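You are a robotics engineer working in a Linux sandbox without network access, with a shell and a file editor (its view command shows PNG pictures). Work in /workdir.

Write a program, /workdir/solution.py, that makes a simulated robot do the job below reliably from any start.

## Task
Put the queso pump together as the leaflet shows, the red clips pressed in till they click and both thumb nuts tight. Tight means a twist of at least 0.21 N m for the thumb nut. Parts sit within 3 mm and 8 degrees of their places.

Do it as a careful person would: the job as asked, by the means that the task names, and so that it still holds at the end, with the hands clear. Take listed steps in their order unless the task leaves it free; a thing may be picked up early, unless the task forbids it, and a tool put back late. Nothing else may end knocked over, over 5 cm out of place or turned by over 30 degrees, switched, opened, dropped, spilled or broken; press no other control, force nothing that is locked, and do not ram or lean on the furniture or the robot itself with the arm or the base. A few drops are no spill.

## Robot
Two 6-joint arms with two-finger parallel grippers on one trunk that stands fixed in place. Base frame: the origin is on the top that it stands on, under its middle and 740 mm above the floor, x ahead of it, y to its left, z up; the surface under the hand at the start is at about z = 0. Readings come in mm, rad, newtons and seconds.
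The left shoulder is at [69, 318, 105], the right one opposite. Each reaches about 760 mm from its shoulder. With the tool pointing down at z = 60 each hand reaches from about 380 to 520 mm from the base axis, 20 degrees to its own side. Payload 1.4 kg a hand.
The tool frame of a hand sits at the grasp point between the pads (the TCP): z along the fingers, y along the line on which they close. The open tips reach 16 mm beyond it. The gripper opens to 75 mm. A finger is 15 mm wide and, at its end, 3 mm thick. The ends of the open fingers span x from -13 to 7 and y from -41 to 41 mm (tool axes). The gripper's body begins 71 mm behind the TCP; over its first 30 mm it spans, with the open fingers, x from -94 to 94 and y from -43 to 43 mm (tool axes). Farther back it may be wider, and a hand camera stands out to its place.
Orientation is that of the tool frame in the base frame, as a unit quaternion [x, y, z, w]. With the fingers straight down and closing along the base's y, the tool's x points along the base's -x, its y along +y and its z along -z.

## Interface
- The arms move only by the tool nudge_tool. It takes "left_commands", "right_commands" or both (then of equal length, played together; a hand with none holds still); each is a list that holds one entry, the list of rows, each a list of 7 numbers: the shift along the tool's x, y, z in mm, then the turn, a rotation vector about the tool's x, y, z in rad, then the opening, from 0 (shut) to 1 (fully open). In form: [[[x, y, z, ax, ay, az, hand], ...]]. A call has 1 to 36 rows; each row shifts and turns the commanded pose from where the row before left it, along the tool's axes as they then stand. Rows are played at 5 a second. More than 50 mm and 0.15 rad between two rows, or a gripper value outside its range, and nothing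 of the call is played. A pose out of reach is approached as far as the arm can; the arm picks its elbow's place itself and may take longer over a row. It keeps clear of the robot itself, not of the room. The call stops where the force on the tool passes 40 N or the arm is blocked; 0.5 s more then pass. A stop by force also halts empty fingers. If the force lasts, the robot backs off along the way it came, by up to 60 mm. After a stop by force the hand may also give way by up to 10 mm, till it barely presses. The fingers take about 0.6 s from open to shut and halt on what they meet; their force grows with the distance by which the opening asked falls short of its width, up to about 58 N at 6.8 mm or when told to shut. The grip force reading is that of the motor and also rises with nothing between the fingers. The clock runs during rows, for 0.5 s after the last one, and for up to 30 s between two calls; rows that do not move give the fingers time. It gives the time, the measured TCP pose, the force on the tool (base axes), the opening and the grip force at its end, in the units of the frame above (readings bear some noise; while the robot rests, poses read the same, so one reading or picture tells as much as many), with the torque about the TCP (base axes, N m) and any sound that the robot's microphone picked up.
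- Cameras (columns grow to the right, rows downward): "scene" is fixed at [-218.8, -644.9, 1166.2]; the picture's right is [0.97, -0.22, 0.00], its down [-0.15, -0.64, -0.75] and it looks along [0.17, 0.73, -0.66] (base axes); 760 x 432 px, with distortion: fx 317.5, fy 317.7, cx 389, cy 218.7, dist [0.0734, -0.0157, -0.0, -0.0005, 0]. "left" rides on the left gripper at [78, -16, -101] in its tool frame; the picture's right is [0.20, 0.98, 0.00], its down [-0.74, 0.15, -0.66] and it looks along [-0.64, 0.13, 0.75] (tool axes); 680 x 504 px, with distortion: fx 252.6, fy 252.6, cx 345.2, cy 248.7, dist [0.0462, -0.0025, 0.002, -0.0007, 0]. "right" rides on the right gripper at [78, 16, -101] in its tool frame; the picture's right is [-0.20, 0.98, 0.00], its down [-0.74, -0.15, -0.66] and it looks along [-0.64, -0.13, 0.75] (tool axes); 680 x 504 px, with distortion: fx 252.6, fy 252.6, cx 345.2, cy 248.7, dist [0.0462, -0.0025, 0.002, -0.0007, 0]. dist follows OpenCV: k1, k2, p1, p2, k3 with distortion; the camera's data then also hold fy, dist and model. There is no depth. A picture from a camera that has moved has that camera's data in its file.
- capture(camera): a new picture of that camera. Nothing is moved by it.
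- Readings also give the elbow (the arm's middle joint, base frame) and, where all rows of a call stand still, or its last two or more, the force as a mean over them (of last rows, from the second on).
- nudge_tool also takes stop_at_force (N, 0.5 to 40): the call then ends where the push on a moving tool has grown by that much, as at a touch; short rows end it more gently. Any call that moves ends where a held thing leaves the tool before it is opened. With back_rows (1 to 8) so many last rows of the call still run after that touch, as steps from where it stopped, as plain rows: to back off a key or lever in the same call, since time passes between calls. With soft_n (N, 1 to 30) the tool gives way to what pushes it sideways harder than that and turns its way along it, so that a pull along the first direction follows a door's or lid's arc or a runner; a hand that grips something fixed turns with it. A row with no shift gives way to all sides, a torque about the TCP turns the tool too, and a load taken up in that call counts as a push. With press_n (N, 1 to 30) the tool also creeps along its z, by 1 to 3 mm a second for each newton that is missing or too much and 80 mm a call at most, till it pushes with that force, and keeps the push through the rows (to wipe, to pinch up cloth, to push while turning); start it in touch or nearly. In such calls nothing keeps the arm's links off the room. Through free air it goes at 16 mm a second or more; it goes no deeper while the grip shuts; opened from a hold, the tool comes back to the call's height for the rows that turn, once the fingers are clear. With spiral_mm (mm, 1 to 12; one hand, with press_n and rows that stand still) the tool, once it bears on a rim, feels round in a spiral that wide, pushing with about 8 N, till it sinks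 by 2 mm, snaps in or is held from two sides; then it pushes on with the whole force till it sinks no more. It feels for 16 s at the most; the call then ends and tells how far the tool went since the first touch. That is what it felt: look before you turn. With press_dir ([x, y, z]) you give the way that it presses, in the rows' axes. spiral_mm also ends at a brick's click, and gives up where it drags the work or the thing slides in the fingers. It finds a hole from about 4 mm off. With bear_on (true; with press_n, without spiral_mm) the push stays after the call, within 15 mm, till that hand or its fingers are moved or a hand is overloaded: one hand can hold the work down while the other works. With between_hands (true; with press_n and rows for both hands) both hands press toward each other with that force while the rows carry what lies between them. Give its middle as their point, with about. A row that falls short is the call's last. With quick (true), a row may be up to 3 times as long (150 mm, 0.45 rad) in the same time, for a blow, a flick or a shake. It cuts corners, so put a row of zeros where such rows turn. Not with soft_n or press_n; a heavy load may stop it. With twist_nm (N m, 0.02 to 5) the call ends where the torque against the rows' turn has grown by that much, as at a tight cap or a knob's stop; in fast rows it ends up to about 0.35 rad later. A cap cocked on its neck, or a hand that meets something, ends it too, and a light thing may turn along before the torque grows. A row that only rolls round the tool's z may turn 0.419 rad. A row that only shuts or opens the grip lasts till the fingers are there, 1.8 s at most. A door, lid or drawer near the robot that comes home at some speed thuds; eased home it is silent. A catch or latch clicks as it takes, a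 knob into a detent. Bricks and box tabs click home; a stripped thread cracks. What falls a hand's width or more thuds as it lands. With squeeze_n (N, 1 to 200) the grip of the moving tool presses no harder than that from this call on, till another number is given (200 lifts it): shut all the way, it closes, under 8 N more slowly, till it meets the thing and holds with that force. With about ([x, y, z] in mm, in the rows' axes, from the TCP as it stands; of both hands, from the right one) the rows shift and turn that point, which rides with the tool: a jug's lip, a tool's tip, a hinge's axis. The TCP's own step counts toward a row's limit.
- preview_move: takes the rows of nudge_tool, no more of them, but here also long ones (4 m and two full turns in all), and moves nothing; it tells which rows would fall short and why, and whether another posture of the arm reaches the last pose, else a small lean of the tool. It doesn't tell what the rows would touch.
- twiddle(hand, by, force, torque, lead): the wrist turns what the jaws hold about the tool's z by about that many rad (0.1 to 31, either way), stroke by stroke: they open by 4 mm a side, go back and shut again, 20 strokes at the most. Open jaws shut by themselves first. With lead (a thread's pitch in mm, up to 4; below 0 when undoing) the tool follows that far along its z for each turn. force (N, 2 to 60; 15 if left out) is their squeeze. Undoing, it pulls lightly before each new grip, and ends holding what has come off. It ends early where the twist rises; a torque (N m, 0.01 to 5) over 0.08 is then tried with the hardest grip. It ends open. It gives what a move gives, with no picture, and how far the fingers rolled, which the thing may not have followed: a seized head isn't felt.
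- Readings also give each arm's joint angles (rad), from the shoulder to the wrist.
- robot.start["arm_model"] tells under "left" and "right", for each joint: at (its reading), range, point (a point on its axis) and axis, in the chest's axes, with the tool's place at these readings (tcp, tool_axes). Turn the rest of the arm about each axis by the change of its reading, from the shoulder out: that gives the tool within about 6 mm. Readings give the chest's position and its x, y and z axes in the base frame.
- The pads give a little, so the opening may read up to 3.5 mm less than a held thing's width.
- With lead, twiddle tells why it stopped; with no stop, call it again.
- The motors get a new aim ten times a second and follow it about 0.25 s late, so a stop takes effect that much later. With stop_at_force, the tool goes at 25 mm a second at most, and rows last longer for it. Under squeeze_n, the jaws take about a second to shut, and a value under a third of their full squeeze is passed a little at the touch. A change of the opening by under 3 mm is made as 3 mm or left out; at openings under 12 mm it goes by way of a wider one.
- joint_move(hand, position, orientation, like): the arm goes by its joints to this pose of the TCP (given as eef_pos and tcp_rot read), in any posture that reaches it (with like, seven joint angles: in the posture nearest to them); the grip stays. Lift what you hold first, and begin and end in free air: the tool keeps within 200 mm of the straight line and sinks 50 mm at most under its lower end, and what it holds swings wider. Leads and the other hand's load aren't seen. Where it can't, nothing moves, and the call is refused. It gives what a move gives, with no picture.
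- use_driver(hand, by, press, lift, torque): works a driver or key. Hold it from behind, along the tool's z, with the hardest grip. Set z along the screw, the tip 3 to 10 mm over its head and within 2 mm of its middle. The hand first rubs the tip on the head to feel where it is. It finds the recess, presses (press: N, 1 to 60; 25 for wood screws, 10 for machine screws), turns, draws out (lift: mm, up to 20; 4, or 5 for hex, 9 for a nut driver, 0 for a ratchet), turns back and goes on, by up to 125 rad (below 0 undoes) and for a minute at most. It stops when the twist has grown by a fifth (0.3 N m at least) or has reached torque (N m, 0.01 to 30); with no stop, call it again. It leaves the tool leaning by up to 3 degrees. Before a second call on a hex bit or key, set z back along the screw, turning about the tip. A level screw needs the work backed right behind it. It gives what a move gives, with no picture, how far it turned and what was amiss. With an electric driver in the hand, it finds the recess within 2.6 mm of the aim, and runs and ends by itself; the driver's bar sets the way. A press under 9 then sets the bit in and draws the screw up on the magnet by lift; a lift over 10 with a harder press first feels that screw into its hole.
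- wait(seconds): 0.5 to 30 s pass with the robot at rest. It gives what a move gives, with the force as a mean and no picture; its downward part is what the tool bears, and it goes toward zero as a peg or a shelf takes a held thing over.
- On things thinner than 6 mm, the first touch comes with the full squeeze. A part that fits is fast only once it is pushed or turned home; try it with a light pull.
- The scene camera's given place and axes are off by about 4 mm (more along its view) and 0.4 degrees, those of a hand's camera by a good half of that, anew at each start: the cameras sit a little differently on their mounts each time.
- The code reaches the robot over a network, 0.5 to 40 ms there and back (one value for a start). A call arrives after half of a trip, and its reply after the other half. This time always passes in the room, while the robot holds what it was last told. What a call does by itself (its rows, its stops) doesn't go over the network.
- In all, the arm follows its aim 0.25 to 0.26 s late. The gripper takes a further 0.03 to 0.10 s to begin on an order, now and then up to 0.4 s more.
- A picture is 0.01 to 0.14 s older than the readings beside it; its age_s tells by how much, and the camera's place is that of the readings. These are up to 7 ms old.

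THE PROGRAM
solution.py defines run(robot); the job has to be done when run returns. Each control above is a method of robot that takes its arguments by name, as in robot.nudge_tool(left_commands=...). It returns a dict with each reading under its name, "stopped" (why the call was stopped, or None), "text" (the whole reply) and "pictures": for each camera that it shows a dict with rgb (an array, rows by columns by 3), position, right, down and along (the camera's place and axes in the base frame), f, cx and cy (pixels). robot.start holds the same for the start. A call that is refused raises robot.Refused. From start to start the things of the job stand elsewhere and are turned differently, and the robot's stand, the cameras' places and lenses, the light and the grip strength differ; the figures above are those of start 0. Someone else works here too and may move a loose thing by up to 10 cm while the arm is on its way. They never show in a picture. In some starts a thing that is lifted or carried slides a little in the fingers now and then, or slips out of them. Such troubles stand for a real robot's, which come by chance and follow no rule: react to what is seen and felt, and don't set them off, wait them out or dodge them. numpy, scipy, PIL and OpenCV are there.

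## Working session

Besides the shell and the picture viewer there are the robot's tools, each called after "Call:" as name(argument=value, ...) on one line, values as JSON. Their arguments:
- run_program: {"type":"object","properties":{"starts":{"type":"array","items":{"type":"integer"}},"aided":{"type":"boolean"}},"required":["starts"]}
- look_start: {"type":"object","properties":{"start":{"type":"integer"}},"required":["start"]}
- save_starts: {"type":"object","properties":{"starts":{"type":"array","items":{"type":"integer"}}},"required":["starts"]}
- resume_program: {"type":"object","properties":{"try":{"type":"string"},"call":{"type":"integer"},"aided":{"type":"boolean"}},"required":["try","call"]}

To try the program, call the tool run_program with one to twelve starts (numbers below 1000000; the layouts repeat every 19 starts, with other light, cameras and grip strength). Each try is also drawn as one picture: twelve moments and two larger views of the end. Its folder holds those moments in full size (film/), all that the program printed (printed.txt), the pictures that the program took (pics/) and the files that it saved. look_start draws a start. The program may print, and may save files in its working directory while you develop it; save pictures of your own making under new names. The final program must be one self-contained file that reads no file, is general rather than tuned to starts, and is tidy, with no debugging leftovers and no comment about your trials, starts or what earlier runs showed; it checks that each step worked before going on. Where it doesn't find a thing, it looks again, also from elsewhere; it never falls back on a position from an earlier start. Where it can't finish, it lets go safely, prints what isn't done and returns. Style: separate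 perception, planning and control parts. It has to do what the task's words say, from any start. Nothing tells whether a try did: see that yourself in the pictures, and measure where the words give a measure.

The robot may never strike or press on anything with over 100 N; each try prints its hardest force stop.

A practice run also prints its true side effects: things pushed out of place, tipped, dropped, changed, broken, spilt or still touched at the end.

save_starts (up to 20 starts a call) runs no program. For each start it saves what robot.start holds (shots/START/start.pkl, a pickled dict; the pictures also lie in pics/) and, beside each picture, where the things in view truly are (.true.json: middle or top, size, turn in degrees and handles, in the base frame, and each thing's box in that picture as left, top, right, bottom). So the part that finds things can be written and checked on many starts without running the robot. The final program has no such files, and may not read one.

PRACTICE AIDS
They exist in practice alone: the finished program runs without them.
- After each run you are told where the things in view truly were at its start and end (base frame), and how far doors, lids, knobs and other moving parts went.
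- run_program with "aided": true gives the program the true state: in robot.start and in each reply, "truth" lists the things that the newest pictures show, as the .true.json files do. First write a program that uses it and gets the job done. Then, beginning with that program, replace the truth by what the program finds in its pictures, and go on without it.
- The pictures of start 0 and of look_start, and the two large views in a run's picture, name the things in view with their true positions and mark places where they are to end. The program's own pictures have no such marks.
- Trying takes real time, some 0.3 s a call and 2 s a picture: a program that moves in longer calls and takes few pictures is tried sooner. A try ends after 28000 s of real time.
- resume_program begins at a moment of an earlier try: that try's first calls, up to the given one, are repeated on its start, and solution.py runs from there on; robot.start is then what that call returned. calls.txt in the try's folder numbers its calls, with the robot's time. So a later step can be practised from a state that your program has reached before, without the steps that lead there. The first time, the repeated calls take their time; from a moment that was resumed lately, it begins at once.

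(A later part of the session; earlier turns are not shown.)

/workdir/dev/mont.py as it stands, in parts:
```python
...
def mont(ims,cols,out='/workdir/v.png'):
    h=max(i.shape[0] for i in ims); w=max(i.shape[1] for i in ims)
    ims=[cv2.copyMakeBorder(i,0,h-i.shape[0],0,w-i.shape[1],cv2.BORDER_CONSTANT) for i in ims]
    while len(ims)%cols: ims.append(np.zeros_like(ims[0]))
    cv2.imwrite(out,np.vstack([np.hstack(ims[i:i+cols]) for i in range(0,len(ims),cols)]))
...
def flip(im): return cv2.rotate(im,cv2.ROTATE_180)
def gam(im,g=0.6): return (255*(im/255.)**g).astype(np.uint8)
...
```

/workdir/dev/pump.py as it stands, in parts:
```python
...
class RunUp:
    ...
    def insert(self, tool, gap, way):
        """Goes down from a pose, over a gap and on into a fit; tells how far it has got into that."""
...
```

```bash
cd /workdir; cat src/56_pushing.py src/55_grasping.py
```

```text
# ----------------------------------------------------------------------------------------------
# Planning: pushing a part out of a place where no grasp reaches it
# ----------------------------------------------------------------------------------------------

@dataclass
class Push:
    """An arm's fingertips go through some poses, from beside a part, and move it by a shift."""
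    cost: float
    side: str
    tools: np.ndarray
    opening: float
    shift: np.ndarray


def pushes(planner, part, beside, count=8):
    """Some good ways to push a part to where it is easier to take.

    The planner's terrain lacks the part; the navigators in beside have it in theirs.
    """
    shifts = clear_shifts(planner, part)
    if not len(shifts):
        return []
    yaws = np.array([0, -30, 30, 45] if part.kind.alike else [0]) * DEG
    ends = np.array([moved(part.pose, np.r_[yaw * Z, by], part.middle) for by in shifts for yaw in yaws])
    ends = planner.site.settled(part.kind, ends)
    costs = np.min([Reaches(navigator, part.kind, ends, part.kind.grasps, 25, 40 * DEG).by_pose(0)
                    for navigator in planner.navigators.values()], axis=0)
    costs = np.minimum(costs, 6).reshape(-1, len(yaws)).mean(1) + norm(shifts, axis=1) / 150
    room = norm((part.middle + shifts)[:, None, :2] - PILLARS, axis=2).min(1)
    costs += np.maximum(160 - room, 0) / 20
    found = []
    for index in np.argsort(costs)[:40]:
        for extra, track in enumerate(tracks_behind(planner.terrain, part, shifts[index])):
            for side, navigator in planner.navigators.items():
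                if best := push_along(navigator, beside[side], part, track):
                    found.append(Push(best[0] + costs[index] + extra, side, *best[1:], shifts[index]))
        if len(found) >= count:
            break
    return found


def clear_shifts(planner, part):
    """The shifts by which a part can slide without meeting anything or climbing the board's edge."""
    site, terrain, shifts = planner.site, planner.terrain, []
    for way in lifted(ring(1, yaw_of(site.board) + around(24)), 0):
        for length in (25, 50, 80, 110, 140):
            poses = shift(np.outer(np.linspace(0, length, 12), way)) @ part.pose
            depths, skin = site.depth(part.kind, poses), apply(poses[2:], part.kind.skin)
            climb = (depths - np.minimum.accumulate(depths)).max()
            if climb < 3 and terrain.height_near(skin, 2).max() < BOARD_TOP + 2:
                shifts.append(length * way)
    return np.array(shifts)


def tracks_behind(terrain, part, by):
    """The ways of a fingertip that comes up from behind a part: just over the ground, or over the board's level."""
    way, skin = unit(by), apply(part.pose, part.kind.skin)
    in_line = skin[np.abs((skin - part.middle) @ np.cross(Z, way)) < 11]
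    low = part.middle + np.outer(np.linspace(-16, norm(by), 9) + ((in_line - part.middle) @ way).min(), way)
    floor = np.maximum.accumulate(terrain.height_near(low, 10)[::-1])[::-1]
    low[:, 2] = np.r_[floor[0], floor[:-1]] + 3
    high = np.maximum(low, (-np.inf, -np.inf, BOARD_TOP + 2))
    tracks = [low] * int(low[-1, 2] < terrain.height_near(low[-1] + 15 * way, 0) + 8) + [high] * int(low[0, 2] < high[0, 2])
    return [track for track in tracks if track[0, 2] < in_line[:, 2].max() - 5]


def push_along(navigator, beside, part, track):
    """The best poses in which fingertips can go along a track: upright, a little apart and side by side."""
    way = unit((track[-1] - track[0]) * (1, 1, 0))
    overlap = apply(part.pose, part.kind.skin)[:, 2].max() - track[0, 2]
    leans = turn(Z, around(18))[:, None] @ turn(Y, np.arange(10, 61, 10) * DEG) @ turn(Z, -around(18))[:, None]
    turns = (np.vstack([np.eye(4)[None], *leans])[:, None] @ turn(Z, around(24)) @ DOWN).reshape(-1, 4, 4)
    lean, in_file = np.pi - tilt_of(turns), np.abs(turns[:, :3, 1] @ way)
    tools = shift(track[:, None] + np.outer(6 * np.sin(lean), Z)) @ turns @ shift(-FINGERTIP)
    farther_back = overlap * (0.3 * in_file + np.maximum(turns[:, :3, 2] @ way / np.cos(lean), 0))
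    tools[0] = shift(np.outer(-farther_back, way)) @ tools[0]
    postures = navigator.model.solve(np.array([shift(25 * way_up(tools[0])) @ tools[0], *tools]))
    costs = (lean / (40 * DEG)) ** 2 + in_file + 0.04 / np.maximum(navigator.model.room(postures).min(0), 0.03)
    for opening, gap, to_robot, cost in ((10, 4, 5, 0.0), (6, 2, 3, 1.0), (6, 2, -3, 5.0)):
        free = navigator.in_reach(postures).all(0)
        for index, station in enumerate(postures):
            free[free] = (beside if index < 2 else navigator).free(station[free], opening, gap, 0.5, to_robot=to_robot)
        if free.any():
            best = np.where(free, costs, np.inf).argmin()
            return costs[best] + cost, tools[:, best], opening
    return None
# ----------------------------------------------------------------------------------------------
# Planning: grasps, and places to put a part down and take it anew
# ----------------------------------------------------------------------------------------------

@dataclass(eq=False)
class Reach:
    """An arm at a part: the part's pose, the grasp, and how far the fingers may open there."""
    cost: float
    side: str = None
    pose: np.ndarray = None
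    grasp: Grasp = None
    opening: float = None
    seat: int = None
    lift: float = 0.0                # how far above its place the part has to be let go

    @property
    def tool(self):
        return self.pose @ self.grasp.pose


class Reaches:
    """What it costs one arm to have a part in each of some poses with each of some grasps."""

    FITS = ((14, 4, 2.0, 0.0), (12, 3, 0.8, 0.5), (7, 2, 0.8, 1.2), (5, 1, 0.3, 3.0))   # slack, gap beside and below, cost

    def __init__(self, navigator, kind, poses, grasps, rise, slant=6 * DEG, mounting=False):
        """The arm must also get higher by rise; the fingers' line may leave the level by slant."""
        self.side, self.grasps = navigator.model.side, grasps
        self.poses = poses[:, None] @ kind.symmetries
        tools = self.poses[:, :, None] @ np.array([grasp.pose for grasp in grasps])
        lean, tip = np.pi - tilt_of(tools), np.arcsin(np.abs(tools[..., 2, 1]).clip(0, 1))
        upright = self.poses[..., None, 2, 2] > (0.9 if mounting and not kind.reversible else -2)
        index = np.nonzero((lean < 62 * DEG) & (tip < slant) & upright)
        tools = tools[index]
        postures = np.array([navigator.model.solve(shift(up * way_up(tools)) @ tools) for up in (0, rise / 2, rise)])
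        costs = (np.array([grasp.cost + mounting * grasp.mounting_cost for grasp in grasps])[index[2]]
                 + (lean[index] / (24 * DEG if mounting else 45 * DEG)) ** 3 + (tip[index] / (20 * DEG)) ** 2
                 + 0.04 / np.maximum(navigator.model.room(postures).min(0), 0.03))
        self.index, self.postures = index, postures[-1]
        widths = np.array([grasp.width for grasp in grasps])[index[2]]
        waiting = navigator.in_reach(postures).all(0)
        self.costs, self.openings = np.full(lean.shape, np.inf), np.zeros(lean.shape)
        for slack, beside, below, cost in self.FITS:
            for width in np.unique(widths[waiting]):
                free = waiting & (widths == width)
                for height in postures[::2]:
                    free[free] = navigator.free(height[free], width + slack, beside, below)
                waiting &= ~free
                found = tuple(axis[free] for axis in index)
                self.costs[found], self.openings[found] = costs[free] + cost, width + slack

    def by_pose(self, onward):
        """For each pose the least cost, given what each grasp costs from there on."""
        return (self.costs.min(1) + onward).min(1, initial=np.inf)

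    def by_grasp(self, onward):
        """For each grasp the least cost, given what each pose costs from there on."""
        return (self.costs.min(1) + np.reshape(onward, (-1, 1))).min(0, initial=np.inf)

    def cheapest(self, onward=0.0, arm=None, count=25):
        """The cheapest reaches; onward is added to the table of costs, as is the arm's way there."""
        costs = self.costs + onward
        if arm and arm.side == self.side:
            costs = costs + np.minimum(self.ways(arm.aim), 0.4)
        elif arm:
            costs = costs + 0.8
        order = np.argsort(costs, axis=None)[:count]
        return [Reach(costs[index], self.side, self.poses[index[:2]], self.grasps[index[2]], self.openings[index], index[0])
                for index in zip(*np.unravel_index(order, costs.shape)) if np.isfinite(costs[index])]

    def ways(self, joints):
        ways = np.zeros(self.costs.shape)
        ways[self.index] = 1.5 * np.nan_to_num(np.abs(self.postures - joints).max(1))
        return ways


class Planner:
    """Finds the cheapest chain of grasps that brings a part of one kind to an open seat."""

    REGRASP = 3.0
    GOOD_ENOUGH = 6.0
    LIFTS = (0.0, 2.0, 4.5)

    def __init__(self, site, navigators, kind):
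        self.site, self.navigators, self.kind = site, navigators, kind
        self.open_seats, self.terrain = site.open_seats(kind), next(iter(navigators.values())).terrain

    def at_seats(self, side, grasps, lift=0.0):
        seats = shift(lift * Z) @ np.array([self.site.seat(self.kind, index) for index in self.open_seats])
        return Reaches(self.navigators[side], self.kind, seats, grasps, self.kind.entry + 10 - lift, mounting=True)

    def at_stops(self, side, grasps, lift=0.0):
        return Reaches(self.navigators[side], self.kind, shift(lift * Z) @ self.stops, grasps, 25)

    def spots(self):
        """Roomy places on the board, spread over what the arms reach with ease."""
        centre = place_of(self.site.board)[:2]
        places = Grid(centre - (260, 320), centre + (60, 320), 10.0).places.reshape(-1, 2)
        room = np.zeros(len(places))
        for radius in range(25, 110, 15):
            room[self.terrain.height_near(places, radius) < BOARD_TOP + 3] = radius
        room[self.site.inside_board(places) < 45] = 0
        radii = np.array([norm(places - navigator.model.foot[:2, 3], axis=1) for navigator in self.navigators.values()])
        spots = []
        for wanted in [*np.abs(radii - 260), *np.abs(radii - 340), *np.abs(radii - 300), radii.max(0), radii.max(0)]:
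            worth = np.where(room >= 40, room - 0.4 * wanted, -np.inf)
            if np.isfinite(worth.max()):
                spots.append(places[worth.argmax()])
                room[norm(places - spots[-1], axis=1) < 70] = 0
        return spots

    @cached_property
    def stops(self):
        """The poses in which the part may be put down on its way."""
        turns = self.kind.lying(30 * DEG)
        poses = np.vstack([self.kind.laid(turns, spot, BOARD_TOP) for spot in self.spots()] + [np.zeros((0, 4, 4))])
        return poses[self.terrain.clears(apply(poses, self.kind.skin), 8, -2)]

    @cached_property
    def mounting(self):
        """For each arm, what it costs to put the part in with each grasp."""
        return {side: self.at_seats(side, self.kind.grasps).by_grasp(0) for side in self.navigators}

    @cached_property
    def by_stops(self):
        """The cost still to come at each stop, and with each grasp of each arm."""
        tables = {side: self.at_stops(side, self.kind.grasps) for side in self.navigators}
        holding = dict(self.mounting)
        for _ in range(4):
            lying = self.REGRASP + np.min([tables[side].by_pose(holding[side]) for side in tables], axis=0)
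            holding = {side: np.minimum(holding[side], tables[side].by_grasp(lying)) for side in tables}
        return lying, holding

    def picks(self, pose, sides, working):
        """The best ways to take the part where it lies."""
        tables = [Reaches(self.navigators[side], self.kind, self.kind.tidied(pose)[None], self.kind.grasps, 25, 40 * DEG)
                  for side in sides or self.navigators]
        reaches = [reach for table in tables for reach in table.cheapest(self.mounting[table.side], working)]
        if not any(reach.cost < self.GOOD_ENOUGH for reach in reaches) and len(self.stops):
            reaches = [reach for table in tables for reach in table.cheapest(self.by_stops[1][table.side], working)]
        return reaches

    def places(self, arm, grasp, to_seat=True):
        """Where best to take the part that an arm holds: to a seat, or to a stop."""
        def lowered(reaches, lift, seats):
            return [replace(reach, cost=reach.cost + lift / 2, pose=shift(-lift * Z) @ reach.pose,
                            seat=seats and seats[reach.seat], lift=lift) for reach in reaches]

        reaches = []
        for lift in self.LIFTS if to_seat else ():
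            reaches += lowered(self.at_seats(arm.side, [grasp], lift).cheapest(), lift, self.open_seats)
        if not any(reach.cost < self.GOOD_ENOUGH for reach in reaches) and len(self.stops):
            onward = np.minimum(self.by_stops[0], 50)[:, None, None]
            for lift in self.LIFTS:
                reaches += lowered(self.at_stops(arm.side, [grasp], lift).cheapest(onward), lift, None)
        return sorted(reaches, key=lambda reach: reach.cost)

    def stroke(self, seat, working):
        """The best stroke for a nut: an arm, its opening, and the tool's poses in clockwise order."""
        best, grasps = (np.inf,), [grasp for grasp in self.kind.grasps if not grasp.cost]
        for side, navigator in self.navigators.items():
            table = Reaches(navigator, self.kind, (seat @ shift(2 * Z))[None], grasps, 24, mounting=True)
            count = len(self.kind.symmetries)
            for length in range(2, count // 2 + 2):
                runs = (np.arange(count)[:, None] - np.arange(length)) % count
                costs = table.costs[0, runs].max(1) + 24 / (length - 1) + 0.5 * (side != working.side)
                first, which = np.unravel_index(costs.argmin(), costs.shape)
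                if costs[first, which] < best[0]:
                    best = (costs[first, which], side, table.openings[0, runs[first], which].min(),
                            table.poses[0, runs[first]] @ grasps[which].pose)
        if len(best) == 1:
            raise Setback('no hand can turn it')
        return best[1:]
```

```bash
cd /workdir; cat src/50_terrain.py src/30_kinematics.py
```

```text
# ----------------------------------------------------------------------------------------------
# Planning: free space and paths
# ----------------------------------------------------------------------------------------------

class Terrain:
    """The height of everything that a hand must stay above, on a grid of 1 mm."""

    CORNER = np.array([-250.0, -950.0])
    CELLS = (1100, 1900)

    UNSEEN = 135.0

    def __init__(self, site, arms=(), without=None):
        """arms holds a model and a posture for each arm that is in the way."""
        self.heights = np.full(self.CELLS, self.UNSEEN, 'f4')
        self.widened = {}
        if site.surveyed:
            known = apply(site.board, lifted(rectangle(-800, 600, -540, 540), 0))[:, :2] - self.CORNER
            cv2.fillConvexPoly(self.heights, known[:, ::-1].astype('i4'), 0)
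            for body, pose in [(BOARD, site.board)] + site.bodies(without):
                self.add(body, pose)
        for outline, top in site.heaps:
            self.add_prism(outline, top)
        doubt = 4 if site.surveyed else 40
        depth, half_width, height = LEAFLET.corners.max(0)
        for x in np.arange(0, depth, 6):
            strip = rectangle(x - doubt, depth + 60, -half_width - doubt, half_width + doubt)
            self.add_prism(apply(site.leaflet, lifted(strip, 0))[:, :2], BOARD_TOP + (x + 6) * height / depth)
        self.add_disc(np.zeros(2), MAST, 900)
        for foot in FOOT.values():
            self.add_disc(foot, 42, 75)
            self.add_prism(foot[:2] + rectangle(-24, 24, -94, 94), 16)
        for model, joints in arms:
            places = place_of(model.foot @ np.array(link_frames(joints)))
            for start, end, radius in zip(places[1:], places[2:], (42, 42, 60, 60, 100)):
                self.add_prism(np.vstack([ring(radius, around(16), place[:2]) for place in (start, end)]), 900)

    def add(self, body, pose):
        for corners in body.solids:
            corners = apply(pose, corners)
            self.add_prism(corners[:, :2], corners[:, 2].max())

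    def add_disc(self, centre, radius, top):
        self.add_prism(ring(radius, around(16), centre[:2]), top)

    def add_prism(self, corners, top):
        cells = corners - self.CORNER - 0.5
        low = np.clip(cells.min(0).astype(int) - 1, 0, self.CELLS)
        high = np.clip(cells.max(0).astype(int) + 3, 0, self.CELLS)
        window = self.heights[low[0]:high[0], low[1]:high[1]]
        if window.size:
            outline = cv2.convexHull(np.round((cells - low)[:, ::-1] * 16).astype('i4'))
            np.maximum(window, cv2.fillConvexPoly(np.zeros_like(window), outline, float(top), shift=4), out=window)

    def height_near(self, points, radius):
        """The greatest height within a radius of each point."""
        cell = 1 if radius < 5 else 2 if radius < 14 else 5
        if radius not in self.widened:
            pooled = cv2.dilate(self.heights, np.ones((cell, cell)), anchor=(0, 0))[::cell, ::cell]
            size = 2 * round(radius / cell) + 1
            self.widened[radius] = cv2.dilate(pooled, cv2.getStructuringElement(cv2.MORPH_ELLIPSE, (size, size)))
        heights = self.widened[radius]
        rows, columns = (np.clip(((points[..., axis] - self.CORNER[axis]) / cell).astype('i4'), 0, size - 1)
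                         for axis, size in enumerate(heights.shape))
        return heights[rows, columns]

    def clears(self, points, beside, above):
        """Whether all points of each set keep these gaps."""
        return (points[..., 2] > self.height_near(points, beside) + above).all(-1)


@lru_cache(maxsize=None)
def hand_points(side, opening):
    """Points on a hand: close together on the ends of the fingers, farther apart on the rest."""
    ends = fingers_body(opening, FINGER[:4]).skin(3.0)
    rest = hand_body(opening, FINGER[3:])
    camera = Body()
    lens = np.array([78, -16 if side == 'left' else 16, -101])
    housing = np.vstack([lifted(rectangle(-21, 21, -21, 21), z) for z in (0, -23)])
    camera.solid(apply(shift(lens) @ turn(Y, -40 * DEG), housing), lifted(rectangle(0, 6, -20, 20), -110))
    return ends.astype('f4'), np.vstack([rest.skin(12.0), camera.skin(12.0)]).astype('f4')


def gap_to_robot(side, joints, hand):
    """For each posture, how far the points of a hand stay from the room that the robot's body claims."""
    frames = link_frames(joints)
    x, y, z = np.moveaxis(apply((inverse(frames[1]) @ frames[6]).astype('f4'), hand), -1, 0)
    along_arm = np.clip(z, -10, LINKS[2, 2])
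    upper_arm = np.sqrt(x ** 2 + y ** 2 + (z - along_arm) ** 2) - np.interp(along_arm, (30, 80), (48, 41))
    x, y, z = np.moveaxis(apply(frames[6].astype('f4'), hand) + FOOT[side], -1, 0)
    ahead, outward = x - FOOT[side][0], np.abs(y) - abs(FOOT[side][1])
    feet = np.max([np.abs(ahead) - 43, np.abs(outward) - 113, z - 70], axis=0)
    other_arm = np.where(y * FOOT[side][1] < 0, np.hypot(ahead, outward - LINKS[1, 0]) - 48, np.inf)
    return np.min([upper_arm, feet, other_arm, np.hypot(x, y) - MAST], axis=(0, -1))


class Navigator:
    """Tells for one arm which postures are free, and finds paths between them."""

    TRANSIT = 14
    RISE = 10.0

    def __init__(self, model, terrain):
        self.model, self.terrain = model, terrain

    def free(self, joints, opening, gap, above=None, load=None, to_robot=None):
        """For each posture, whether the hand and the points of its load keep a gap to all else."""
        above, to_robot = gap if above is None else above, to_robot or 2.5 + gap / 2
        frames = [(self.model.foot @ frame).astype('f4') for frame in link_frames(joints)]
        wrist = np.stack([apply(frames[2], (150, 0, 40)), place_of(frames[3]), place_of(frames[4]),
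                          apply(frames[4], (0, 0, 55))], axis=1)
        ends, rest = hand_points(self.model.side, round(opening))
        free = self.terrain.clears(wrist, 42, 40)
        for points, beside, over in ((rest, gap + 6, above + 2), (ends, gap, above), (load, gap + 2, above)):
            if points is not None and free.any():
                turns = np.swapaxes(frames[6][free, :3, :3], 1, 2)
                points = points.astype('f4') @ turns + frames[6][free, None, :3, 3]
                free[free] = self.terrain.clears(points, beside, over)
        free[free] = self.elbow_room(joints[free], opening) > to_robot
        return free

    def elbow_room(self, joints, opening):
        """The hand's gap to the robot's body.  The robot judges that by its motors, and halts if there is none."""
        model, gaps = self.model, np.full(len(joints), 99.0)
        near = norm(place_of(model.tool(joints))[:, None, :2] - PILLARS, axis=2).min(1) < 290 if len(joints) else []
        if np.any(near):
            ends, rest = hand_points(model.side, round(opening))
            hand = np.vstack([ends[::12], rest[::2]])
            gaps[near] = np.minimum(gap_to_robot(model.side, joints[near] - model.errors[:6], hand),
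                                    gap_to_robot(model.side, joints[near], hand) + 6)
        return gaps

    def in_reach(self, joints, room=0.05):
        """Whether postures keep off the joints' limits, and the wrist off the arm's own axis."""
        with np.errstate(invalid='ignore'):
            return (self.model.room(joints) > room) & (wrist_out(joints) > 45) & (joints[..., 2] > -1.05)

    def above(self, tool, height, opening):
        """The posture at a height over a pose, or as near to that as the arm gets."""
        postures = self.model.solve(shift(np.outer(np.arange(0, height + 1, 5), way_up(tool))) @ tool)
        postures = postures[:max(np.cumprod(self.in_reach(postures, 0.03)).sum(), 1)]
        gaps = self.elbow_room(postures, opening)
        return postures[np.cumprod(gaps >= min(gaps[0], 4)).sum() - 1]

    def aloft(self, postures, opening, gap, load):
        """Whether postures are fit to travel in: free, and above any part that was moved unseen."""
        tips = apply(self.model.tool(postures), FINGERTIP)
        return tips[:, 2].min() > BOARD_TOP + 26 + gap and self.free(postures, opening, gap, load=load).all()

    def ascent(self, joints, opening, load):
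        """Postures that lead up from one, and aside if need be, until there is room to travel."""
        path = [joints]
        while len(path) < 25:
            if self.aloft(path[-1][None], opening, self.TRANSIT, load):
                return path
            path.append(self.step_up(path[-1], opening, load))
        for by in (20, 40, 70):
            for count in range(4, len(path), 3):
                aside = self.model.solve(shift(lifted(ring(by, around(8)), 0)) @ self.model.tool(path[count]))
                for posture in aside[self.in_reach(aside, 0.02)]:
                    if self.aloft(np.array([posture]), opening, self.TRANSIT, load):
                        return path[:count + 1] + [posture]
        return path[:8]

    def step_up(self, joints, opening, load):
        """A posture a little higher: straight up if that can be, else tilted or farther from the robot's body."""
        model, wanted = self.model, 3 + self.TRANSIT / 2
        tool = model.tool(joints)
        straight = model.solve(shift(self.RISE * way_up(tool)) @ tool)
        if self.in_reach(straight, 0.02) and self.elbow_room(straight[None], opening)[0] > wanted:
            return straight
        tilted = [model.raised(joints, self.RISE, self.RISE * outward) for outward in (0, 0.5, 1, 1.5)]
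        options = np.vstack([straight, tilted, model.solve(shift(lifted(ring(self.RISE, around(8)), self.RISE / 2)) @ tool)])
        merits = np.where(self.in_reach(options, 0.02), -0.1 * np.arange(len(options)), -np.inf)
        fit = np.isfinite(merits)
        merits[fit] += np.minimum(self.elbow_room(options[fit], opening), wanted)
        merits[2:][fit[2:]] -= 50 * ~self.free(options[2:][fit[2:]], opening, 3, load=load, to_robot=-9)
        return options[merits.argmax()] if merits.max() > -25 else tilted[0]

    def passable(self, path, opening, load):
        postures = between(np.array(path), 0.04)
        least = min(40, wrist_out(postures[[0, -1]]).min() - 1)
        return ((self.model.room(postures) > 0) & (wrist_out(postures) > least)).all() and self.aloft(postures, opening, self.TRANSIT - 4, load)

    def route(self, start, goal, opening, load=None):
        """A path of postures that rises from the start and comes straight down on the goal."""
        up, down = self.ascent(start, opening, load), self.ascent(goal, opening, load)
        for vias in self.detours(up[-1], down[-1]):
            if self.passable([up[-1], *vias, down[-1]], opening, load):
                return np.array(up + vias + down[::-1])
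        raise Setback('no free path for the ' + self.model.side + ' arm')

    def detours(self, start, goal):
        """Ever longer ways round whatever lies between two postures."""
        yield []
        for height in (25, 50, 80, 120, 170):
            first, middle, last = (self.model.raised(q, height) for q in (start, (start + goal) / 2, goal))
            yield from ([middle], [first], [last], [first, last], [first, middle, last])
        chance = np.random.default_rng(0)
        for _ in range(200):
            aloft = np.array([0, -0.3, 0.2, 1.1, 0, 0]) + chance.normal(0, 0.3, 6)
            first, last = (np.r_[q[0], aloft[1:5], q[5]] for q in (start, goal))
            lift = chance.uniform(0, 80)
            yield [self.model.raised(start, lift), first, last, self.model.raised(goal, lift)]
            yield [self.model.raised((start + goal) / 2, lift) + chance.normal(0, 0.3, 6)]
            first[0] = last[0] = chance.uniform(0.3, 0.9) * (start[0] + goal[0]) / 2
            yield [first, last]


def way_up(tools):
    """The steepest direction in which fingers can leave what lies between them."""
    closing = tools[..., :3, 1]
    return unit(Z - closing * closing[..., 2:])


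def between(path, step):
    """A path of postures with more of them put in, so that no joint moves by more than a step."""
    lengths = np.r_[0, np.cumsum(np.abs(np.diff(path, axis=0)).max(1))]
    return along(path, lengths, np.union1d(lengths, np.arange(0, lengths[-1], step)))


def along(path, lengths, stations):
    return np.column_stack([np.interp(stations, lengths, angles) for angles in path.T])
# ----------------------------------------------------------------------------------------------
# Kinematics
# ----------------------------------------------------------------------------------------------

# An arm with its upper arm upright and the tool straight ahead: each joint's axis and its
# place from the joint before.  All angles in this program count from that posture.
AXES = (Z, Y, Y, Y, Z, X)
LINKS = np.array([(0, 0, 0), (20, 0, 105), (0, 0, 264), (245, 0, 60), (74, 0, 0), (0, 0, 0)], float)
TOOL = shift((166.3, 0, -44)) @ turn(Y, np.pi / 2)
UPRIGHT_READING = np.array([0, 0, np.pi / 2, 0, np.pi / 2, 0])
READ_JOINTS = [0, 1, 3, 4, 5, 6]
MIRROR = {'left': np.array([-1, 1, 1, 1, 1, -1]), 'right': np.array([1, 1, 1, 1, -1, 1])}
FOOT = {'left': np.array([60.0, 300.0, 0.0]), 'right': np.array([60.0, -300.0, 0.0])}
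MAST = 54.0                          # the radius of the trunk, which stands at the origin
PILLARS = np.array([FOOT['left'][:2], FOOT['right'][:2], (0, 0)])
# The weight of each link in N, and its middle in that link's frame.
WEIGHTS = ((1, 14.4, (0, 0, 132)), (2, 9.6, (122, 0, 30)), (3, 4.6, (37, 0, 20)),
           (4, 3.9, (35, 0, 0)), (5, 6.9, (66, 0, 0)))
STIFFNESS = np.array([80.0, 80.0, 80.0, 10.0, 10.0, 10.0])


def link_frames(joints):
    """The frames of the six links and of the tool, from the arm's foot."""
    frames, frame = [], np.eye(4)
    for index, (axis, link) in enumerate(zip(AXES, LINKS)):
        frame = frame @ shift(link) @ turn(axis, joints[..., index])
        frames.append(frame)
    return frames + [frame @ TOOL]


def joints_for(tools):
    """The angles that put the tool at poses taken from the arm's foot; NaN where too far."""
    hands = tools @ inverse(TOOL)
    x, y, z = np.moveaxis(place_of(hands), -1, 0)
    swing = np.arctan2(y, x)
    wrist = turn(Z, -swing) @ hands
    pitch = np.arctan2(-wrist[..., 2, 0], wrist[..., 0, 0]) % (2 * np.pi)
    pitch = np.where(pitch > 1.25 * np.pi, pitch - 2 * np.pi, pitch)
    out = np.hypot(x, y) - LINKS[1, 0] - LINKS[4, 0] * np.cos(pitch)
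    up = z - LINKS[1, 2] + LINKS[4, 0] * np.sin(pitch)
    upper, fore, span = norm(LINKS[2]), norm(LINKS[3]), np.hypot(out, up)
    with np.errstate(invalid='ignore'):
        shoulder = np.arctan2(out, up) - np.arccos((upper ** 2 + span ** 2 - fore ** 2) / (2 * upper * span))
        elbow = np.arccos((span ** 2 - upper ** 2 - fore ** 2) / (2 * upper * fore))
    elbow = elbow - np.arctan2(LINKS[3, 0], LINKS[3, 2])
    return np.stack([swing, shoulder, elbow, pitch - shoulder - elbow,
                     np.arcsin(np.clip(wrist[..., 1, 0], -1, 1)),
                     np.arctan2(-wrist[..., 1, 2], wrist[..., 1, 1])], axis=-1)


def wrist_out(joints):
    """How far the wrist stands out from the arm's own upright axis."""
    shoulder, elbow, wrist = np.moveaxis(np.cumsum(joints[..., 1:4], -1), -1, 0)
    return (LINKS[1, 0] + LINKS[2, 2] * np.sin(shoulder) + LINKS[3, 0] * np.cos(elbow) + LINKS[3, 2] * np.sin(elbow)
            + LINKS[4, 0] * np.cos(wrist))


def jacobian(joints):
    """How the tool turns (rows 0 to 2) and shifts (rows 3 to 5) with each joint."""
    frames = link_frames(joints)
    axes = np.array([frame[:3, :3] @ axis for frame, axis in zip(frames, AXES)])
    return np.c_[axes, np.cross(axes, place_of(frames[6]) - place_of(np.array(frames[:6])))].T


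def gravity_torques(joints):
    """What the arm's own weight puts on each joint, in N m."""
    frames = link_frames(joints)
    torques = np.zeros(np.shape(joints))
    for link, weight, middle in WEIGHTS:
        for index in range(1, link + 1):
            lever = apply(frames[link], middle) - place_of(frames[index])
            axis = frames[index][..., :3, :3] @ AXES[index]
            torques[..., index] += np.sum(np.cross(lever, -weight * Z) * axis, -1) / 1000
    return torques


class ArmModel:
    """One arm, with the errors that lie between its motors' readings and its true pose.

    The errors come six at a time: the joints' zeros, the turn and shift of the arm's foot,
    those of the camera's mount, the joints' give in rad per N m, and their play.
    """

    GIVE = np.array([0, 0.6, 0.5, 4, 3, 3]) * 1e-3
    PLAY = np.array([0.15, 0.15, 0.15, 0.15, 0.11, 0.07]) * DEG
    USUAL = np.r_[np.zeros(7), -0.85 * DEG, np.zeros(10), GIVE, PLAY]
    SPREAD = np.r_[np.array([1, 1, 1, 3, 3, 3, 0.3, 0.3, 0.1]) * DEG, 12, 6, 5,
                   np.full(3, 0.3 * DEG), np.full(3, 2.0), GIVE / 2 + 1e-5, PLAY / 2]

    def __init__(self, side, ranges, mount, sample_picture):
        self.side, self.mount, self.sample_picture = side, mount, sample_picture
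        limits = (np.array(ranges)[READ_JOINTS].T - UPRIGHT_READING) * MIRROR[side]
        self.low, self.high = limits.min(0), limits.max(0)
        self.errors = self.USUAL.copy()

    @property
    def foot(self):
        return shift(FOOT[self.side] + self.errors[9:12]) @ turn(self.errors[6:9])

    @property
    def camera(self):
        """The camera's pose in the tool frame."""
        return moved(self.mount, self.errors[12:18], place_of(self.mount))

    def slip(self, joints, heading):
        """True angles less read ones, after the motors last went the way of heading (-1 to 1)."""
        load = gravity_torques(joints)
        slack = np.clip(load / 0.05 - heading, -1, 1)
        return self.errors[:6] + self.errors[18:24] * load + self.errors[24:] * slack

    def tool(self, joints):
        return self.foot @ link_frames(joints)[6]

    def solve(self, tools):
        return joints_for(inverse(self.foot) @ tools)

    def room(self, joints):
        """How far true angles stay from the nearest limit; below zero if out of reach."""
        zero = self.errors[:6]
        room = np.minimum(joints - self.low - np.maximum(zero, 0), self.high + np.minimum(zero, 0) - joints)
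        return np.nan_to_num(room.min(-1), nan=-1.0)

    def raised(self, joints, height, outward=0.0):
        """The posture with the tool higher and farther out by so much, and the wrist's joints as they were."""
        joints, by = joints.copy(), height * Z + apply(turn(Z, joints[0]), outward * X)
        for _ in range(4):
            joints[1:3] += np.linalg.lstsq(jacobian(joints)[3:, 1:3], by / 4, rcond=None)[0]
        return joints
```

```bash
cd /workdir; ls runs/024_start200/pics | awk -F_ '$1>=384 && $1<=430' | tr '\n' ' '; cat dev/mont.py; cat dev/ck.py dev/lay.py; cat dev/t_push.py | head -50
```

```text
385_right.json 385_right.png 390_right.json 390_right.png 392_right.json 392_right.png 396_left.json 396_left.png 402_left.json 402_left.png 404_left.json 404_left.png 408_left.json 408_left.png 411_left.json 411_left.png 414_left.json 414_left.png 428_left.json 428_left.png 430_left.json 430_left.png import cv2,numpy as np,pickle,sys
def mont(ims,cols,out='/workdir/v.png'):
    h=max(i.shape[0] for i in ims); w=max(i.shape[1] for i in ims)
    ims=[cv2.copyMakeBorder(i,0,h-i.shape[0],0,w-i.shape[1],cv2.BORDER_CONSTANT) for i in ims]
    while len(ims)%cols: ims.append(np.zeros_like(ims[0]))
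    cv2.imwrite(out,np.vstack([np.hstack(ims[i:i+cols]) for i in range(0,len(ims),cols)]))
def up(im,f): return cv2.resize(im,None,fx=f,fy=f,interpolation=cv2.INTER_CUBIC)
def bgr(pic): return np.ascontiguousarray(pic['rgb'][:,:,::-1])
def flip(im): return cv2.rotate(im,cv2.ROTATE_180)
def gam(im,g=0.6): return (255*(im/255.)**g).astype(np.uint8)
def snaps(run,name=None): return [e for e in pickle.load(open(f'/workdir/runs/{run}/log.pkl','rb')) if e['kind']=='snap' and (name is None or e['name']==name)]
def zoom(pic,x0,y0,x1,y1,f,g=0.7,grid=20):
    """crop of the 180-degree flipped picture, with ticks in flipped pixel coordinates"""
    im=up(gam(flip(bgr(pic)),g)[y0:y1,x0:x1],f)
    for x in range((x0//grid+1)*grid,x1,grid):
        X=int((x-x0+.5)*f); cv2.line(im,(X,0),(X,8),(0,255,255)); cv2.putText(im,str(x),(X-12,20),0,0.4,(0,255,255))
    for y in range((y0//grid+1)*grid,y1,grid):
        Y=int((y-y0+.5)*f); cv2.line(im,(0,Y),(8,Y),(0,255,255)); cv2.putText(im,str(y),(10,Y+4),0,0.4,(0,255,255))
    return im

def scatter(sets,xl,yl,title='',size=420):
    """sets: (x,y,colour or values,(lo,hi))"""
    im=np.full((size,size,3),255,np.uint8); f=lambda v,l:(np.asarray(v)-l[0])/(l[1]-l[0])*(size-1)
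    for l,ax in ((xl,0),(yl,1)):
        step=10 if l[1]-l[0]<130 else 25 if l[1]-l[0]<330 else 50
        for v in np.arange(np.ceil(l[0]/step)*step,l[1],step):
            p=int(f(v,l)); 
            if ax==0: cv2.line(im,(p,0),(p,size),(225,)*3); cv2.putText(im,f'{v:.0f}',(p,size-3),0,.33,(0,0,0))
            else: cv2.line(im,(0,size-1-p),(size,size-1-p),(225,)*3); cv2.putText(im,f'{v:.0f}',(1,size-1-p),0,.33,(0,0,0))
    for x,y,c,*r in sets:
        cols=cv2.applyColorMap(np.clip((np.asarray(c)-r[0][0])/(r[0][1]-r[0][0])*255,0,255).astype('u1')[:,None],cv2.COLORMAP_JET)[:,0] if r else [c]*len(x)
        for a,b,k in zip(f(x,xl),f(y,yl),cols): cv2.circle(im,(int(a),size-1-int(b)),1,tuple(int(v) for v in k),-1)
    cv2.putText(im,title,(40,14),0,.45,(0,0,0)); return im
import sys; sys.path.insert(0,'/workdir/dev')
import pump as P; from pump import *; import pickle,glob,time,hook,os
from mont import mont,up,gam,flip
from data import draw
np.set_printoptions(precision=2,suppress=True,linewidth=190)
class R:
    n=0
    class Refused(Exception): pass
    def preview_move(s,**k): return {'text':''}
def load(path):
    d=hook.Dev.__new__(hook.Dev); d.G=vars(P); d.robot=R(); return d.load(path if os.path.exists(path) else sorted(glob.glob('/workdir/runs/'+path))[0])
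def files(pat): return sorted(glob.glob('/workdir/runs/'+pat))
def short(f): return f.split('/')[-2][:3]+'s'+f.split('/')[-2].split('start')[1]+':'+f.split('_')[-3 if 'seat' in f or 'picked' in f else -2]
def st(a,b,p): d=step_between(a,b,p); return f'{d[3:].round(1)} {(d[:3]/DEG).round(1)}'
"""all 19 layouts as (crew) for offline planning"""
from ck import *
import data
KINDS={k.name:k for k in STEPS}
def crew_of(n):
    f=files(f'0[1-9]*_start{n}/ck_*survey.pkl')
    if f and n!=6:
        job=load(f[-1]); return job.crew,job.pictures
    arms,pics,H,B,L,parts=data.calibrated(n); site=Site(B,H,True); found=pickle.load(open(f'/tmp/parts{n}.pkl','rb'))
    site.heaps=found[-1][1]; site.parts=[Part(KINDS[k],p) for k,p in found[:-1]]
    r=R(); r.start=pickle.load(open(f'/workdir/shots/{n}/start.pkl','rb')); crew=Crew(r,site)
    for s in sorted({p.arm.side for p in pics}):
        a=crew.arms[s]; a.model=arms[s]; a.aim=Crew.PARKED[s]; crew.ready.append(a); crew.working=a
    return crew,pics
from lay import *
lean=lambda T:180-tilt_of(T)/DEG
rng=np.random.default_rng(1)
for n in [int(a) for a in sys.argv[1:]]:
    crew,_=crew_of(n); site=crew.site
    for p in site.parts: p.pose=site.settled(p.kind,p.pose) if site.depth(p.kind,p.pose)>1 else p.pose
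    for a in crew.arms.values(): a.aim=Crew.PARKED[a.side]; a.width=75
    part=min(site.parts,key=lambda p:norm(p.middle[:2]-PILLARS[:2],axis=1).min()); site.parts=[p for p in site.parts if STEPS.index(p.kind)>=STEPS.index(part.kind)]; print(n,part.kind.name,part.middle.round())
    for t in range(5):
        for a in crew.ready: a.model.errors[:6]=(a.model.USUAL+rng.normal(0,1,30)*a.model.SPREAD)[:6]
        t0=time.time(); h=Handling(crew); _,r=h.choose([part]); p=h.choose_push(part); arm=crew.ready[0]
        l=f'   err{(arm.model.errors[3:6]/DEG).round()} views {[len(views_of(crew.navigator(a),part.middle,(150,190,240,320))) for a in crew.ready]} pick {r and f"c{r.cost:.1f} s{r.opening-r.grasp.width:.0f}"}'
        if p:
            nav=crew.navigator(crew.arms[p.side]); T=p.tools[0]
            try: nav.route(Crew.PARKED[p.side],nav.above(T,30,p.opening),p.opening); r=''
            except Setback: r='NOPATH'
            l+=f' | {p.side[0]} c{p.cost:.1f} by{p.shift[:2].round()} lean{lean(T):.0f} tip{apply(T,FINGERTIP).round()} z{apply(p.tools,FINGERTIP)[[3,-1],2].round()} op{p.opening} {r}'
        print(l,f'{time.time()-t0:.0f}s',flush=True)
```

```bash
cd /workdir; cat src/25_parts.py src/44_site.py; grep -n "FINGER\b\|FINGERTIP\|^def \|^class " src/20_shapes.py
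```

```text
# ----------------------------------------------------------------------------------------------
# The pump's parts: how each can lie, where it is held and where it goes
# ----------------------------------------------------------------------------------------------

DOWN = turn(Y, np.pi)


@dataclass(eq=False)
class Grasp:
    """A pose of the tool in a part's frame, the width held, and how unwelcome the grasp is."""
    pose: np.ndarray
    width: float
    cost: float = 0.0
    mounting_cost: float = 0.0       # on top of that, for putting the part in with it


def grasps(spot, width, leans, beyond, yaw=0.0, roll=0.0, cost=0.0, mounting_cost=0.0):
    """Grasps whose fingers close on a spot along y, turned by yaw and roll, and lean about that line.

    The fingertips reach past the spot by one of the lengths in beyond, the first being best.
    """
    return [Grasp(shift(spot) @ turn(Z, yaw * DEG) @ turn(X, roll * DEG) @ turn(Y, lean * DEG) @ DOWN @ shift(reach * Z - FINGERTIP),
                  width, cost + 0.3 * rank, mounting_cost)
            for lean in leans for rank, reach in enumerate(beyond)]


@dataclass(eq=False)
class Kind:
    """A kind of part.  Its frame lies at the middle of its underside as it is put in."""
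    name: str
    body: Body
    mark: tuple                      # a colour, the outlines that have it from above, their height
    seats: np.ndarray                # its poses in the housing's frame
    entry: float                     # how far above its seat it first meets what guides it
    grasps: list
    alike: int = 1                   # in how many turns about its z it is the same; 0: in all
    reversible: bool = False         # whether it may go in either way up
    rests: tuple = (np.eye(4),)      # the ways in which it can lie on a level top
    twins: tuple = ()                # turns about its middle after which it looks much the same
    squeeze: float = 30.0

    @cached_property
    def symmetries(self):
        turns = turn(Z, around(self.alike or 24))
        over = shift(self.body.middle) @ turn(Y, np.pi) @ shift(-self.body.middle)
        return np.vstack([turns, over @ turns]) if self.reversible else turns

    @cached_property
    def skin(self):
        return self.body.skin(6.0)

    @property
    def large(self):
        return self.body.radius > 60

    def laid(self, turns, centre, height):
        """Poses with these turns, the part's middle over a centre and its lowest point at a height."""
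        poses = turns @ shift(-self.body.middle)
        lowest = apply(poses, self.body.corners)[..., 2].min(-1)
        return shift(np.multiply.outer(height - lowest, Z) + (*centre[:2], 0)) @ poses

    def lying(self, step):
        """All the turns in which the part can rest, a step of yaw apart."""
        turns = []
        for rest in self.rests:
            alike = self.alike if abs(rest[2, 2]) > 0.5 else 2 if self.reversible else 1
            turns.append(turn(Z, np.arange(0, 2 * np.pi / alike - 1e-6, step) if alike else np.zeros(1)) @ rest)
        return np.vstack(turns)

    def tumbled(self, step):
        """Turns that cover every way in which the part may lean, about a step apart."""
        steepest = np.pi / 2 if self.reversible else np.pi if len(self.rests) > 1 else np.pi / 3
        spins = turn(Z, np.arange(0, 2 * np.pi / self.alike - 1e-6, step) if self.alike else np.zeros(1))
        return np.vstack([turn(Z, way) @ turn(Y, lean) @ spins for lean in np.arange(step, steepest + 0.1, step)
                          for way in around(round(2 * np.pi * np.sin(lean) / step))])

    def rests_flat(self, pose):
        return any(abs(pose[2, :3] @ rest[2, :3]) > 0.999 if self.alike else abs(abs(pose[2, 2]) - abs(rest[2, 2])) < 1e-3 + 0.03 * (abs(rest[2, 2]) < 0.5)
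                   for rest in self.rests)

    def lowest(self, pose):
        """The middle of the end that points down."""
        return 2 * self.body.middle * Z * (pose[2, 2] < 0)

    def nearest_alike(self, pose, other):
        """Of the poses that are the same as one for this part, that which is turned most like another."""
        poses = pose @ self.symmetries
        pose = poses[np.sum(poses[:, :3, :3] * other[:3, :3], axis=(1, 2)).argmax()]
        return pose if self.alike else pose @ turn(Z, yaw_of(inverse(pose) @ other))

    def tidied(self, pose):
        """The same pose, with a round part spun so that its y is level."""
        if self.alike or abs(pose[2, 2]) > 0.9995:
            return pose
        return pose @ turn(Z, np.arctan2(-pose[2, 1], -pose[2, 0]))


def seats_at(height, places=((0, 0),)):
    return shift(lifted(places, height))


def disc(radius):
    return [ring(radius, around(16))]


UPRIGHT, ON_SIDE, UPSIDE_DOWN = np.eye(4), turn(Y, np.pi / 2), turn(Y, np.pi)
SLIGHT, STEEP, ALL_ROUND = range(-40, 41, 10), range(-50, 51, 10), range(-180, 180, 10)

BUSH = Kind('bush', ring_body(17.75, 8.3, 9), ('golden', disc(17), 9), seats_at(FLOOR), SHAFT_TOP - FLOOR,
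            grasps((0, 0, 4.5), 35, SLIGHT, (2.5, 1, -0.5, -2)), alike=0, reversible=True)
ROTOR = Kind('rotor', rotor_body(), ('black', disc(29), 6), seats_at(49), SHAFT_TOP - 49,
             grasps((0, 0, 22), 48.4, SLIGHT, (6, 2), yaw=45), alike=4, squeeze=40.0)
ROLLER = Kind('roller', ring_body(9.6, 3.25, 20), ('white', disc(10), 17), seats_at(54, PINS), 29,
              grasps((0, 0, 12), 19.2, range(-140, 141, 10), (4.5, 2.5)) + grasps((0, 0, 15), 19.2, STEEP, (2, 0), cost=1.5),
              alike=0, reversible=True, rests=(UPRIGHT, ON_SIDE))
RETAINER = Kind('retainer', retainer_body(), ('blue', disc(20), 8), seats_at(74), SHAFT_TOP - 74,
                [grasp for yaw in range(0, 90, 15) for grasp in grasps((0, 0, 15), 23, SLIGHT, (4,), yaw)], alike=4)
TUBE = Kind('tube', tube_body(), ('golden', [solid[:, :2] for solid in tube_body().solids], 7), seats_at(LEDGE), RACE_TOP - LEDGE,
            [grasp for y in (TUBE_BEND, -TUBE_BEND) for yaw in (0, 180) for x in (-108, -111, -60, -15)
             for grasp in grasps((x, y, 7), 14, SLIGHT, (4.5, 2.5), yaw)], squeeze=40.0)
CLIP = Kind('clip', clip_body(), ('red', disc(16), 10), seats_at(LEDGE, [(SLOT_X, TUBE_BEND), (SLOT_X, -TUBE_BEND)]), RACE_TOP - LEDGE,
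            grasps((0, 0, 24), 32, ALL_ROUND, (3, 1, -1, -2.5), mounting_cost=8) + grasps((0, 0, 27), 12, ALL_ROUND, (5,), yaw=90)
            + [grasp for roll in (90, -90) for grasp in grasps((0, 0, 16.5), 33, range(40, 141, 10), (3, 1, -1), roll=roll)], alike=2,
            rests=(UPRIGHT, ON_SIDE, UPSIDE_DOWN, turn(X, np.pi / 2)), twins=tuple(turn(X, around(4)[1:])))
COVER = Kind('cover', cover_body(), ('black', [rectangle(-6, 6, -23, 23)], 38), seats_at(RACE_TOP), STUD_TOP - POST_TOP,
             [grasp for yaw, width in ((0, 46.8), (90, 10.8), (180, 46.8), (270, 10.8))
              for grasp in grasps((0, 0, 38), width, range(-30, 31, 10), (5,), yaw)], squeeze=45.0)
NUT = Kind('nut', nut_body(), ('black or golden', disc(15), 14), seats_at(POST_TOP + 4, [(0, POST_Y), (0, -POST_Y)]), STUD_TOP - POST_TOP - 4,
           grasps((0, 0, 11.5), 29.5, ALL_ROUND, (4.5, 2.5)) + grasps((0, 0, 13.5), 29.5, STEEP, (2, 0), cost=1.5),
           alike=0, rests=(UPRIGHT, ON_SIDE, UPSIDE_DOWN), twins=(UPSIDE_DOWN,))
THREAD, PITCH = 6.5, 1.0             # a nut slips over the rest of its stud
STEPS = (BUSH, ROTOR, ROLLER, RETAINER, TUBE, CLIP, COVER, NUT)
# ----------------------------------------------------------------------------------------------
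# Perception: what is known of the work place
# ----------------------------------------------------------------------------------------------

@dataclass(eq=False)
class Part:
    kind: Kind
    pose: np.ndarray
    seat: int = None                 # the index of its seat, once it is put in
    tight: bool = False
    close_ups: list = None           # pictures from near by, if it has been inspected as it now lies

    @property
    def middle(self):
        return apply(self.pose, self.kind.body.middle)


@dataclass
class Site:
    board: np.ndarray
    housing: np.ndarray = None
    surveyed: bool = False
    parts: list = field(default_factory=list)       # all that are not in a hand
    heaps: list = field(default_factory=list)       # outline and height of each layer of cloth

    @property
    def leaflet(self):
        return self.board @ LEAFLET_ON_BOARD

    @property
    def furniture(self):
        return [(HOUSING, self.housing), (LEAFLET, self.leaflet)]

    @property
    def area(self):
        """The corners of the ground on which parts may lie."""
        return place_of(self.board)[:2] - (400, 450), place_of(self.board)[:2] + (160, 450)

    @contextmanager
    def in_doubt(self):
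        """For a while, the arms keep as high above everything as they do before the survey."""
        before, self.surveyed = self.surveyed, False
        try:
            yield
        finally:
            self.surveyed = before

    def seat(self, kind, index):
        """Where a part is to go; the rotor's pins lie as the play on its shaft has left them."""
        for part in self.parts:
            if kind is ROLLER and part.kind is ROTOR and part.seat is not None:
                return part.pose @ inverse(ROTOR.seats[0]) @ kind.seats[index]
        return self.housing @ kind.seats[index]

    def open_seats(self, kind):
        taken = [part.seat for part in self.parts if part.kind is kind]
        return [index for index in range(len(kind.seats)) if index not in taken]

    def loose(self, kind=None):
        return [part for part in self.parts if part.seat is None and kind in (None, part.kind)]

    def move_housing(self, pose):
        """Takes a new pose of the housing, which carries along what is mounted in it."""
        for part in self.parts:
            if part.seat is not None:
                part.pose = pose @ inverse(self.housing) @ part.pose
        self.housing = pose

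    def bodies(self, without=None):
        """The housing and the parts, as (body, pose) pairs."""
        return [(HOUSING, self.housing)] + [(part.kind.body, part.pose) for part in self.parts if part is not without]

    def screens(self, point, without=None):
        """What may hide something at a point."""
        return [(body, pose) for body, pose in self.bodies(without)
                if norm(apply(pose, body.middle) - point) < body.radius + 120]

    def inside_board(self, points):
        """How far points lie inside the board's edge; below zero if off the board."""
        flat = (points[..., :2] - place_of(self.board)[:2]) @ self.board[:2, :2]
        return (np.array([270, 330]) - np.abs(flat)).min(-1)

    def surface(self, points):
        """The height of the board, or of the table beside it."""
        return np.where(self.inside_board(points) > 2, BOARD_TOP, 0.0)

    def depth(self, kind, poses):
        """How deep a part would stick in the board or the table; below zero if it floats."""
        skin = apply(poses, kind.skin)
        return (self.surface(skin) - skin[..., 2]).max(-1)

    def settled(self, kind, poses):
        """Poses raised or lowered till the part touches the board or the table."""
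        return shift(np.multiply.outer(self.depth(kind, poses), Z)) @ poses
5:class Body:
128:def housing_body():
169:def ring_body(radius, bore, height):
175:def rotor_body():
187:def retainer_body():
198:def tube_body():
215:def clip_body():
231:def cover_body():
242:def nut_body():
250:def board_body():
256:def leaflet_body():
269:FINGERTIP = np.array([-1.0, 0.0, 16.0])
271:FINGER = ((16, -7, 5, 3), (0, -15, 7.5, 5.5), (-12, -21, 9, 8), (-30, -34, 10, 16.5),
275:def fingers_body(opening, sections=FINGER):
286:def hand_body(opening, sections=FINGER):
```

```bash
cd /workdir; cat > dev/pics.py <<'E'
"""pics.py run n1 n2 ... [--half]: montage of a run's pictures"""
import sys,glob,cv2; sys.path.insert(0,'/workdir/dev')
from mont import *
a=[x for x in sys.argv[2:] if x[0]!='-']; ims=[]
for n in a:
    f=glob.glob(f'/workdir/runs/{sys.argv[1]}/pics/{int(n):03d}_*.png')[0]; im=gam(cv2.imread(f),.75)
    if 'scene' not in f: im=flip(im)
    if '--half' in sys.argv: im=cv2.resize(im,None,fx=.6,fy=.6,interpolation=cv2.INTER_AREA)
    cv2.putText(im,f.split('/')[-1],(4,14),0,.5,(0,255,255)); ims.append(im)
mont(ims,3 if '--half' in sys.argv else 2)
E
python3 dev/pics.py 024_start200 390 392 396 408
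```

```text
(no output)
```

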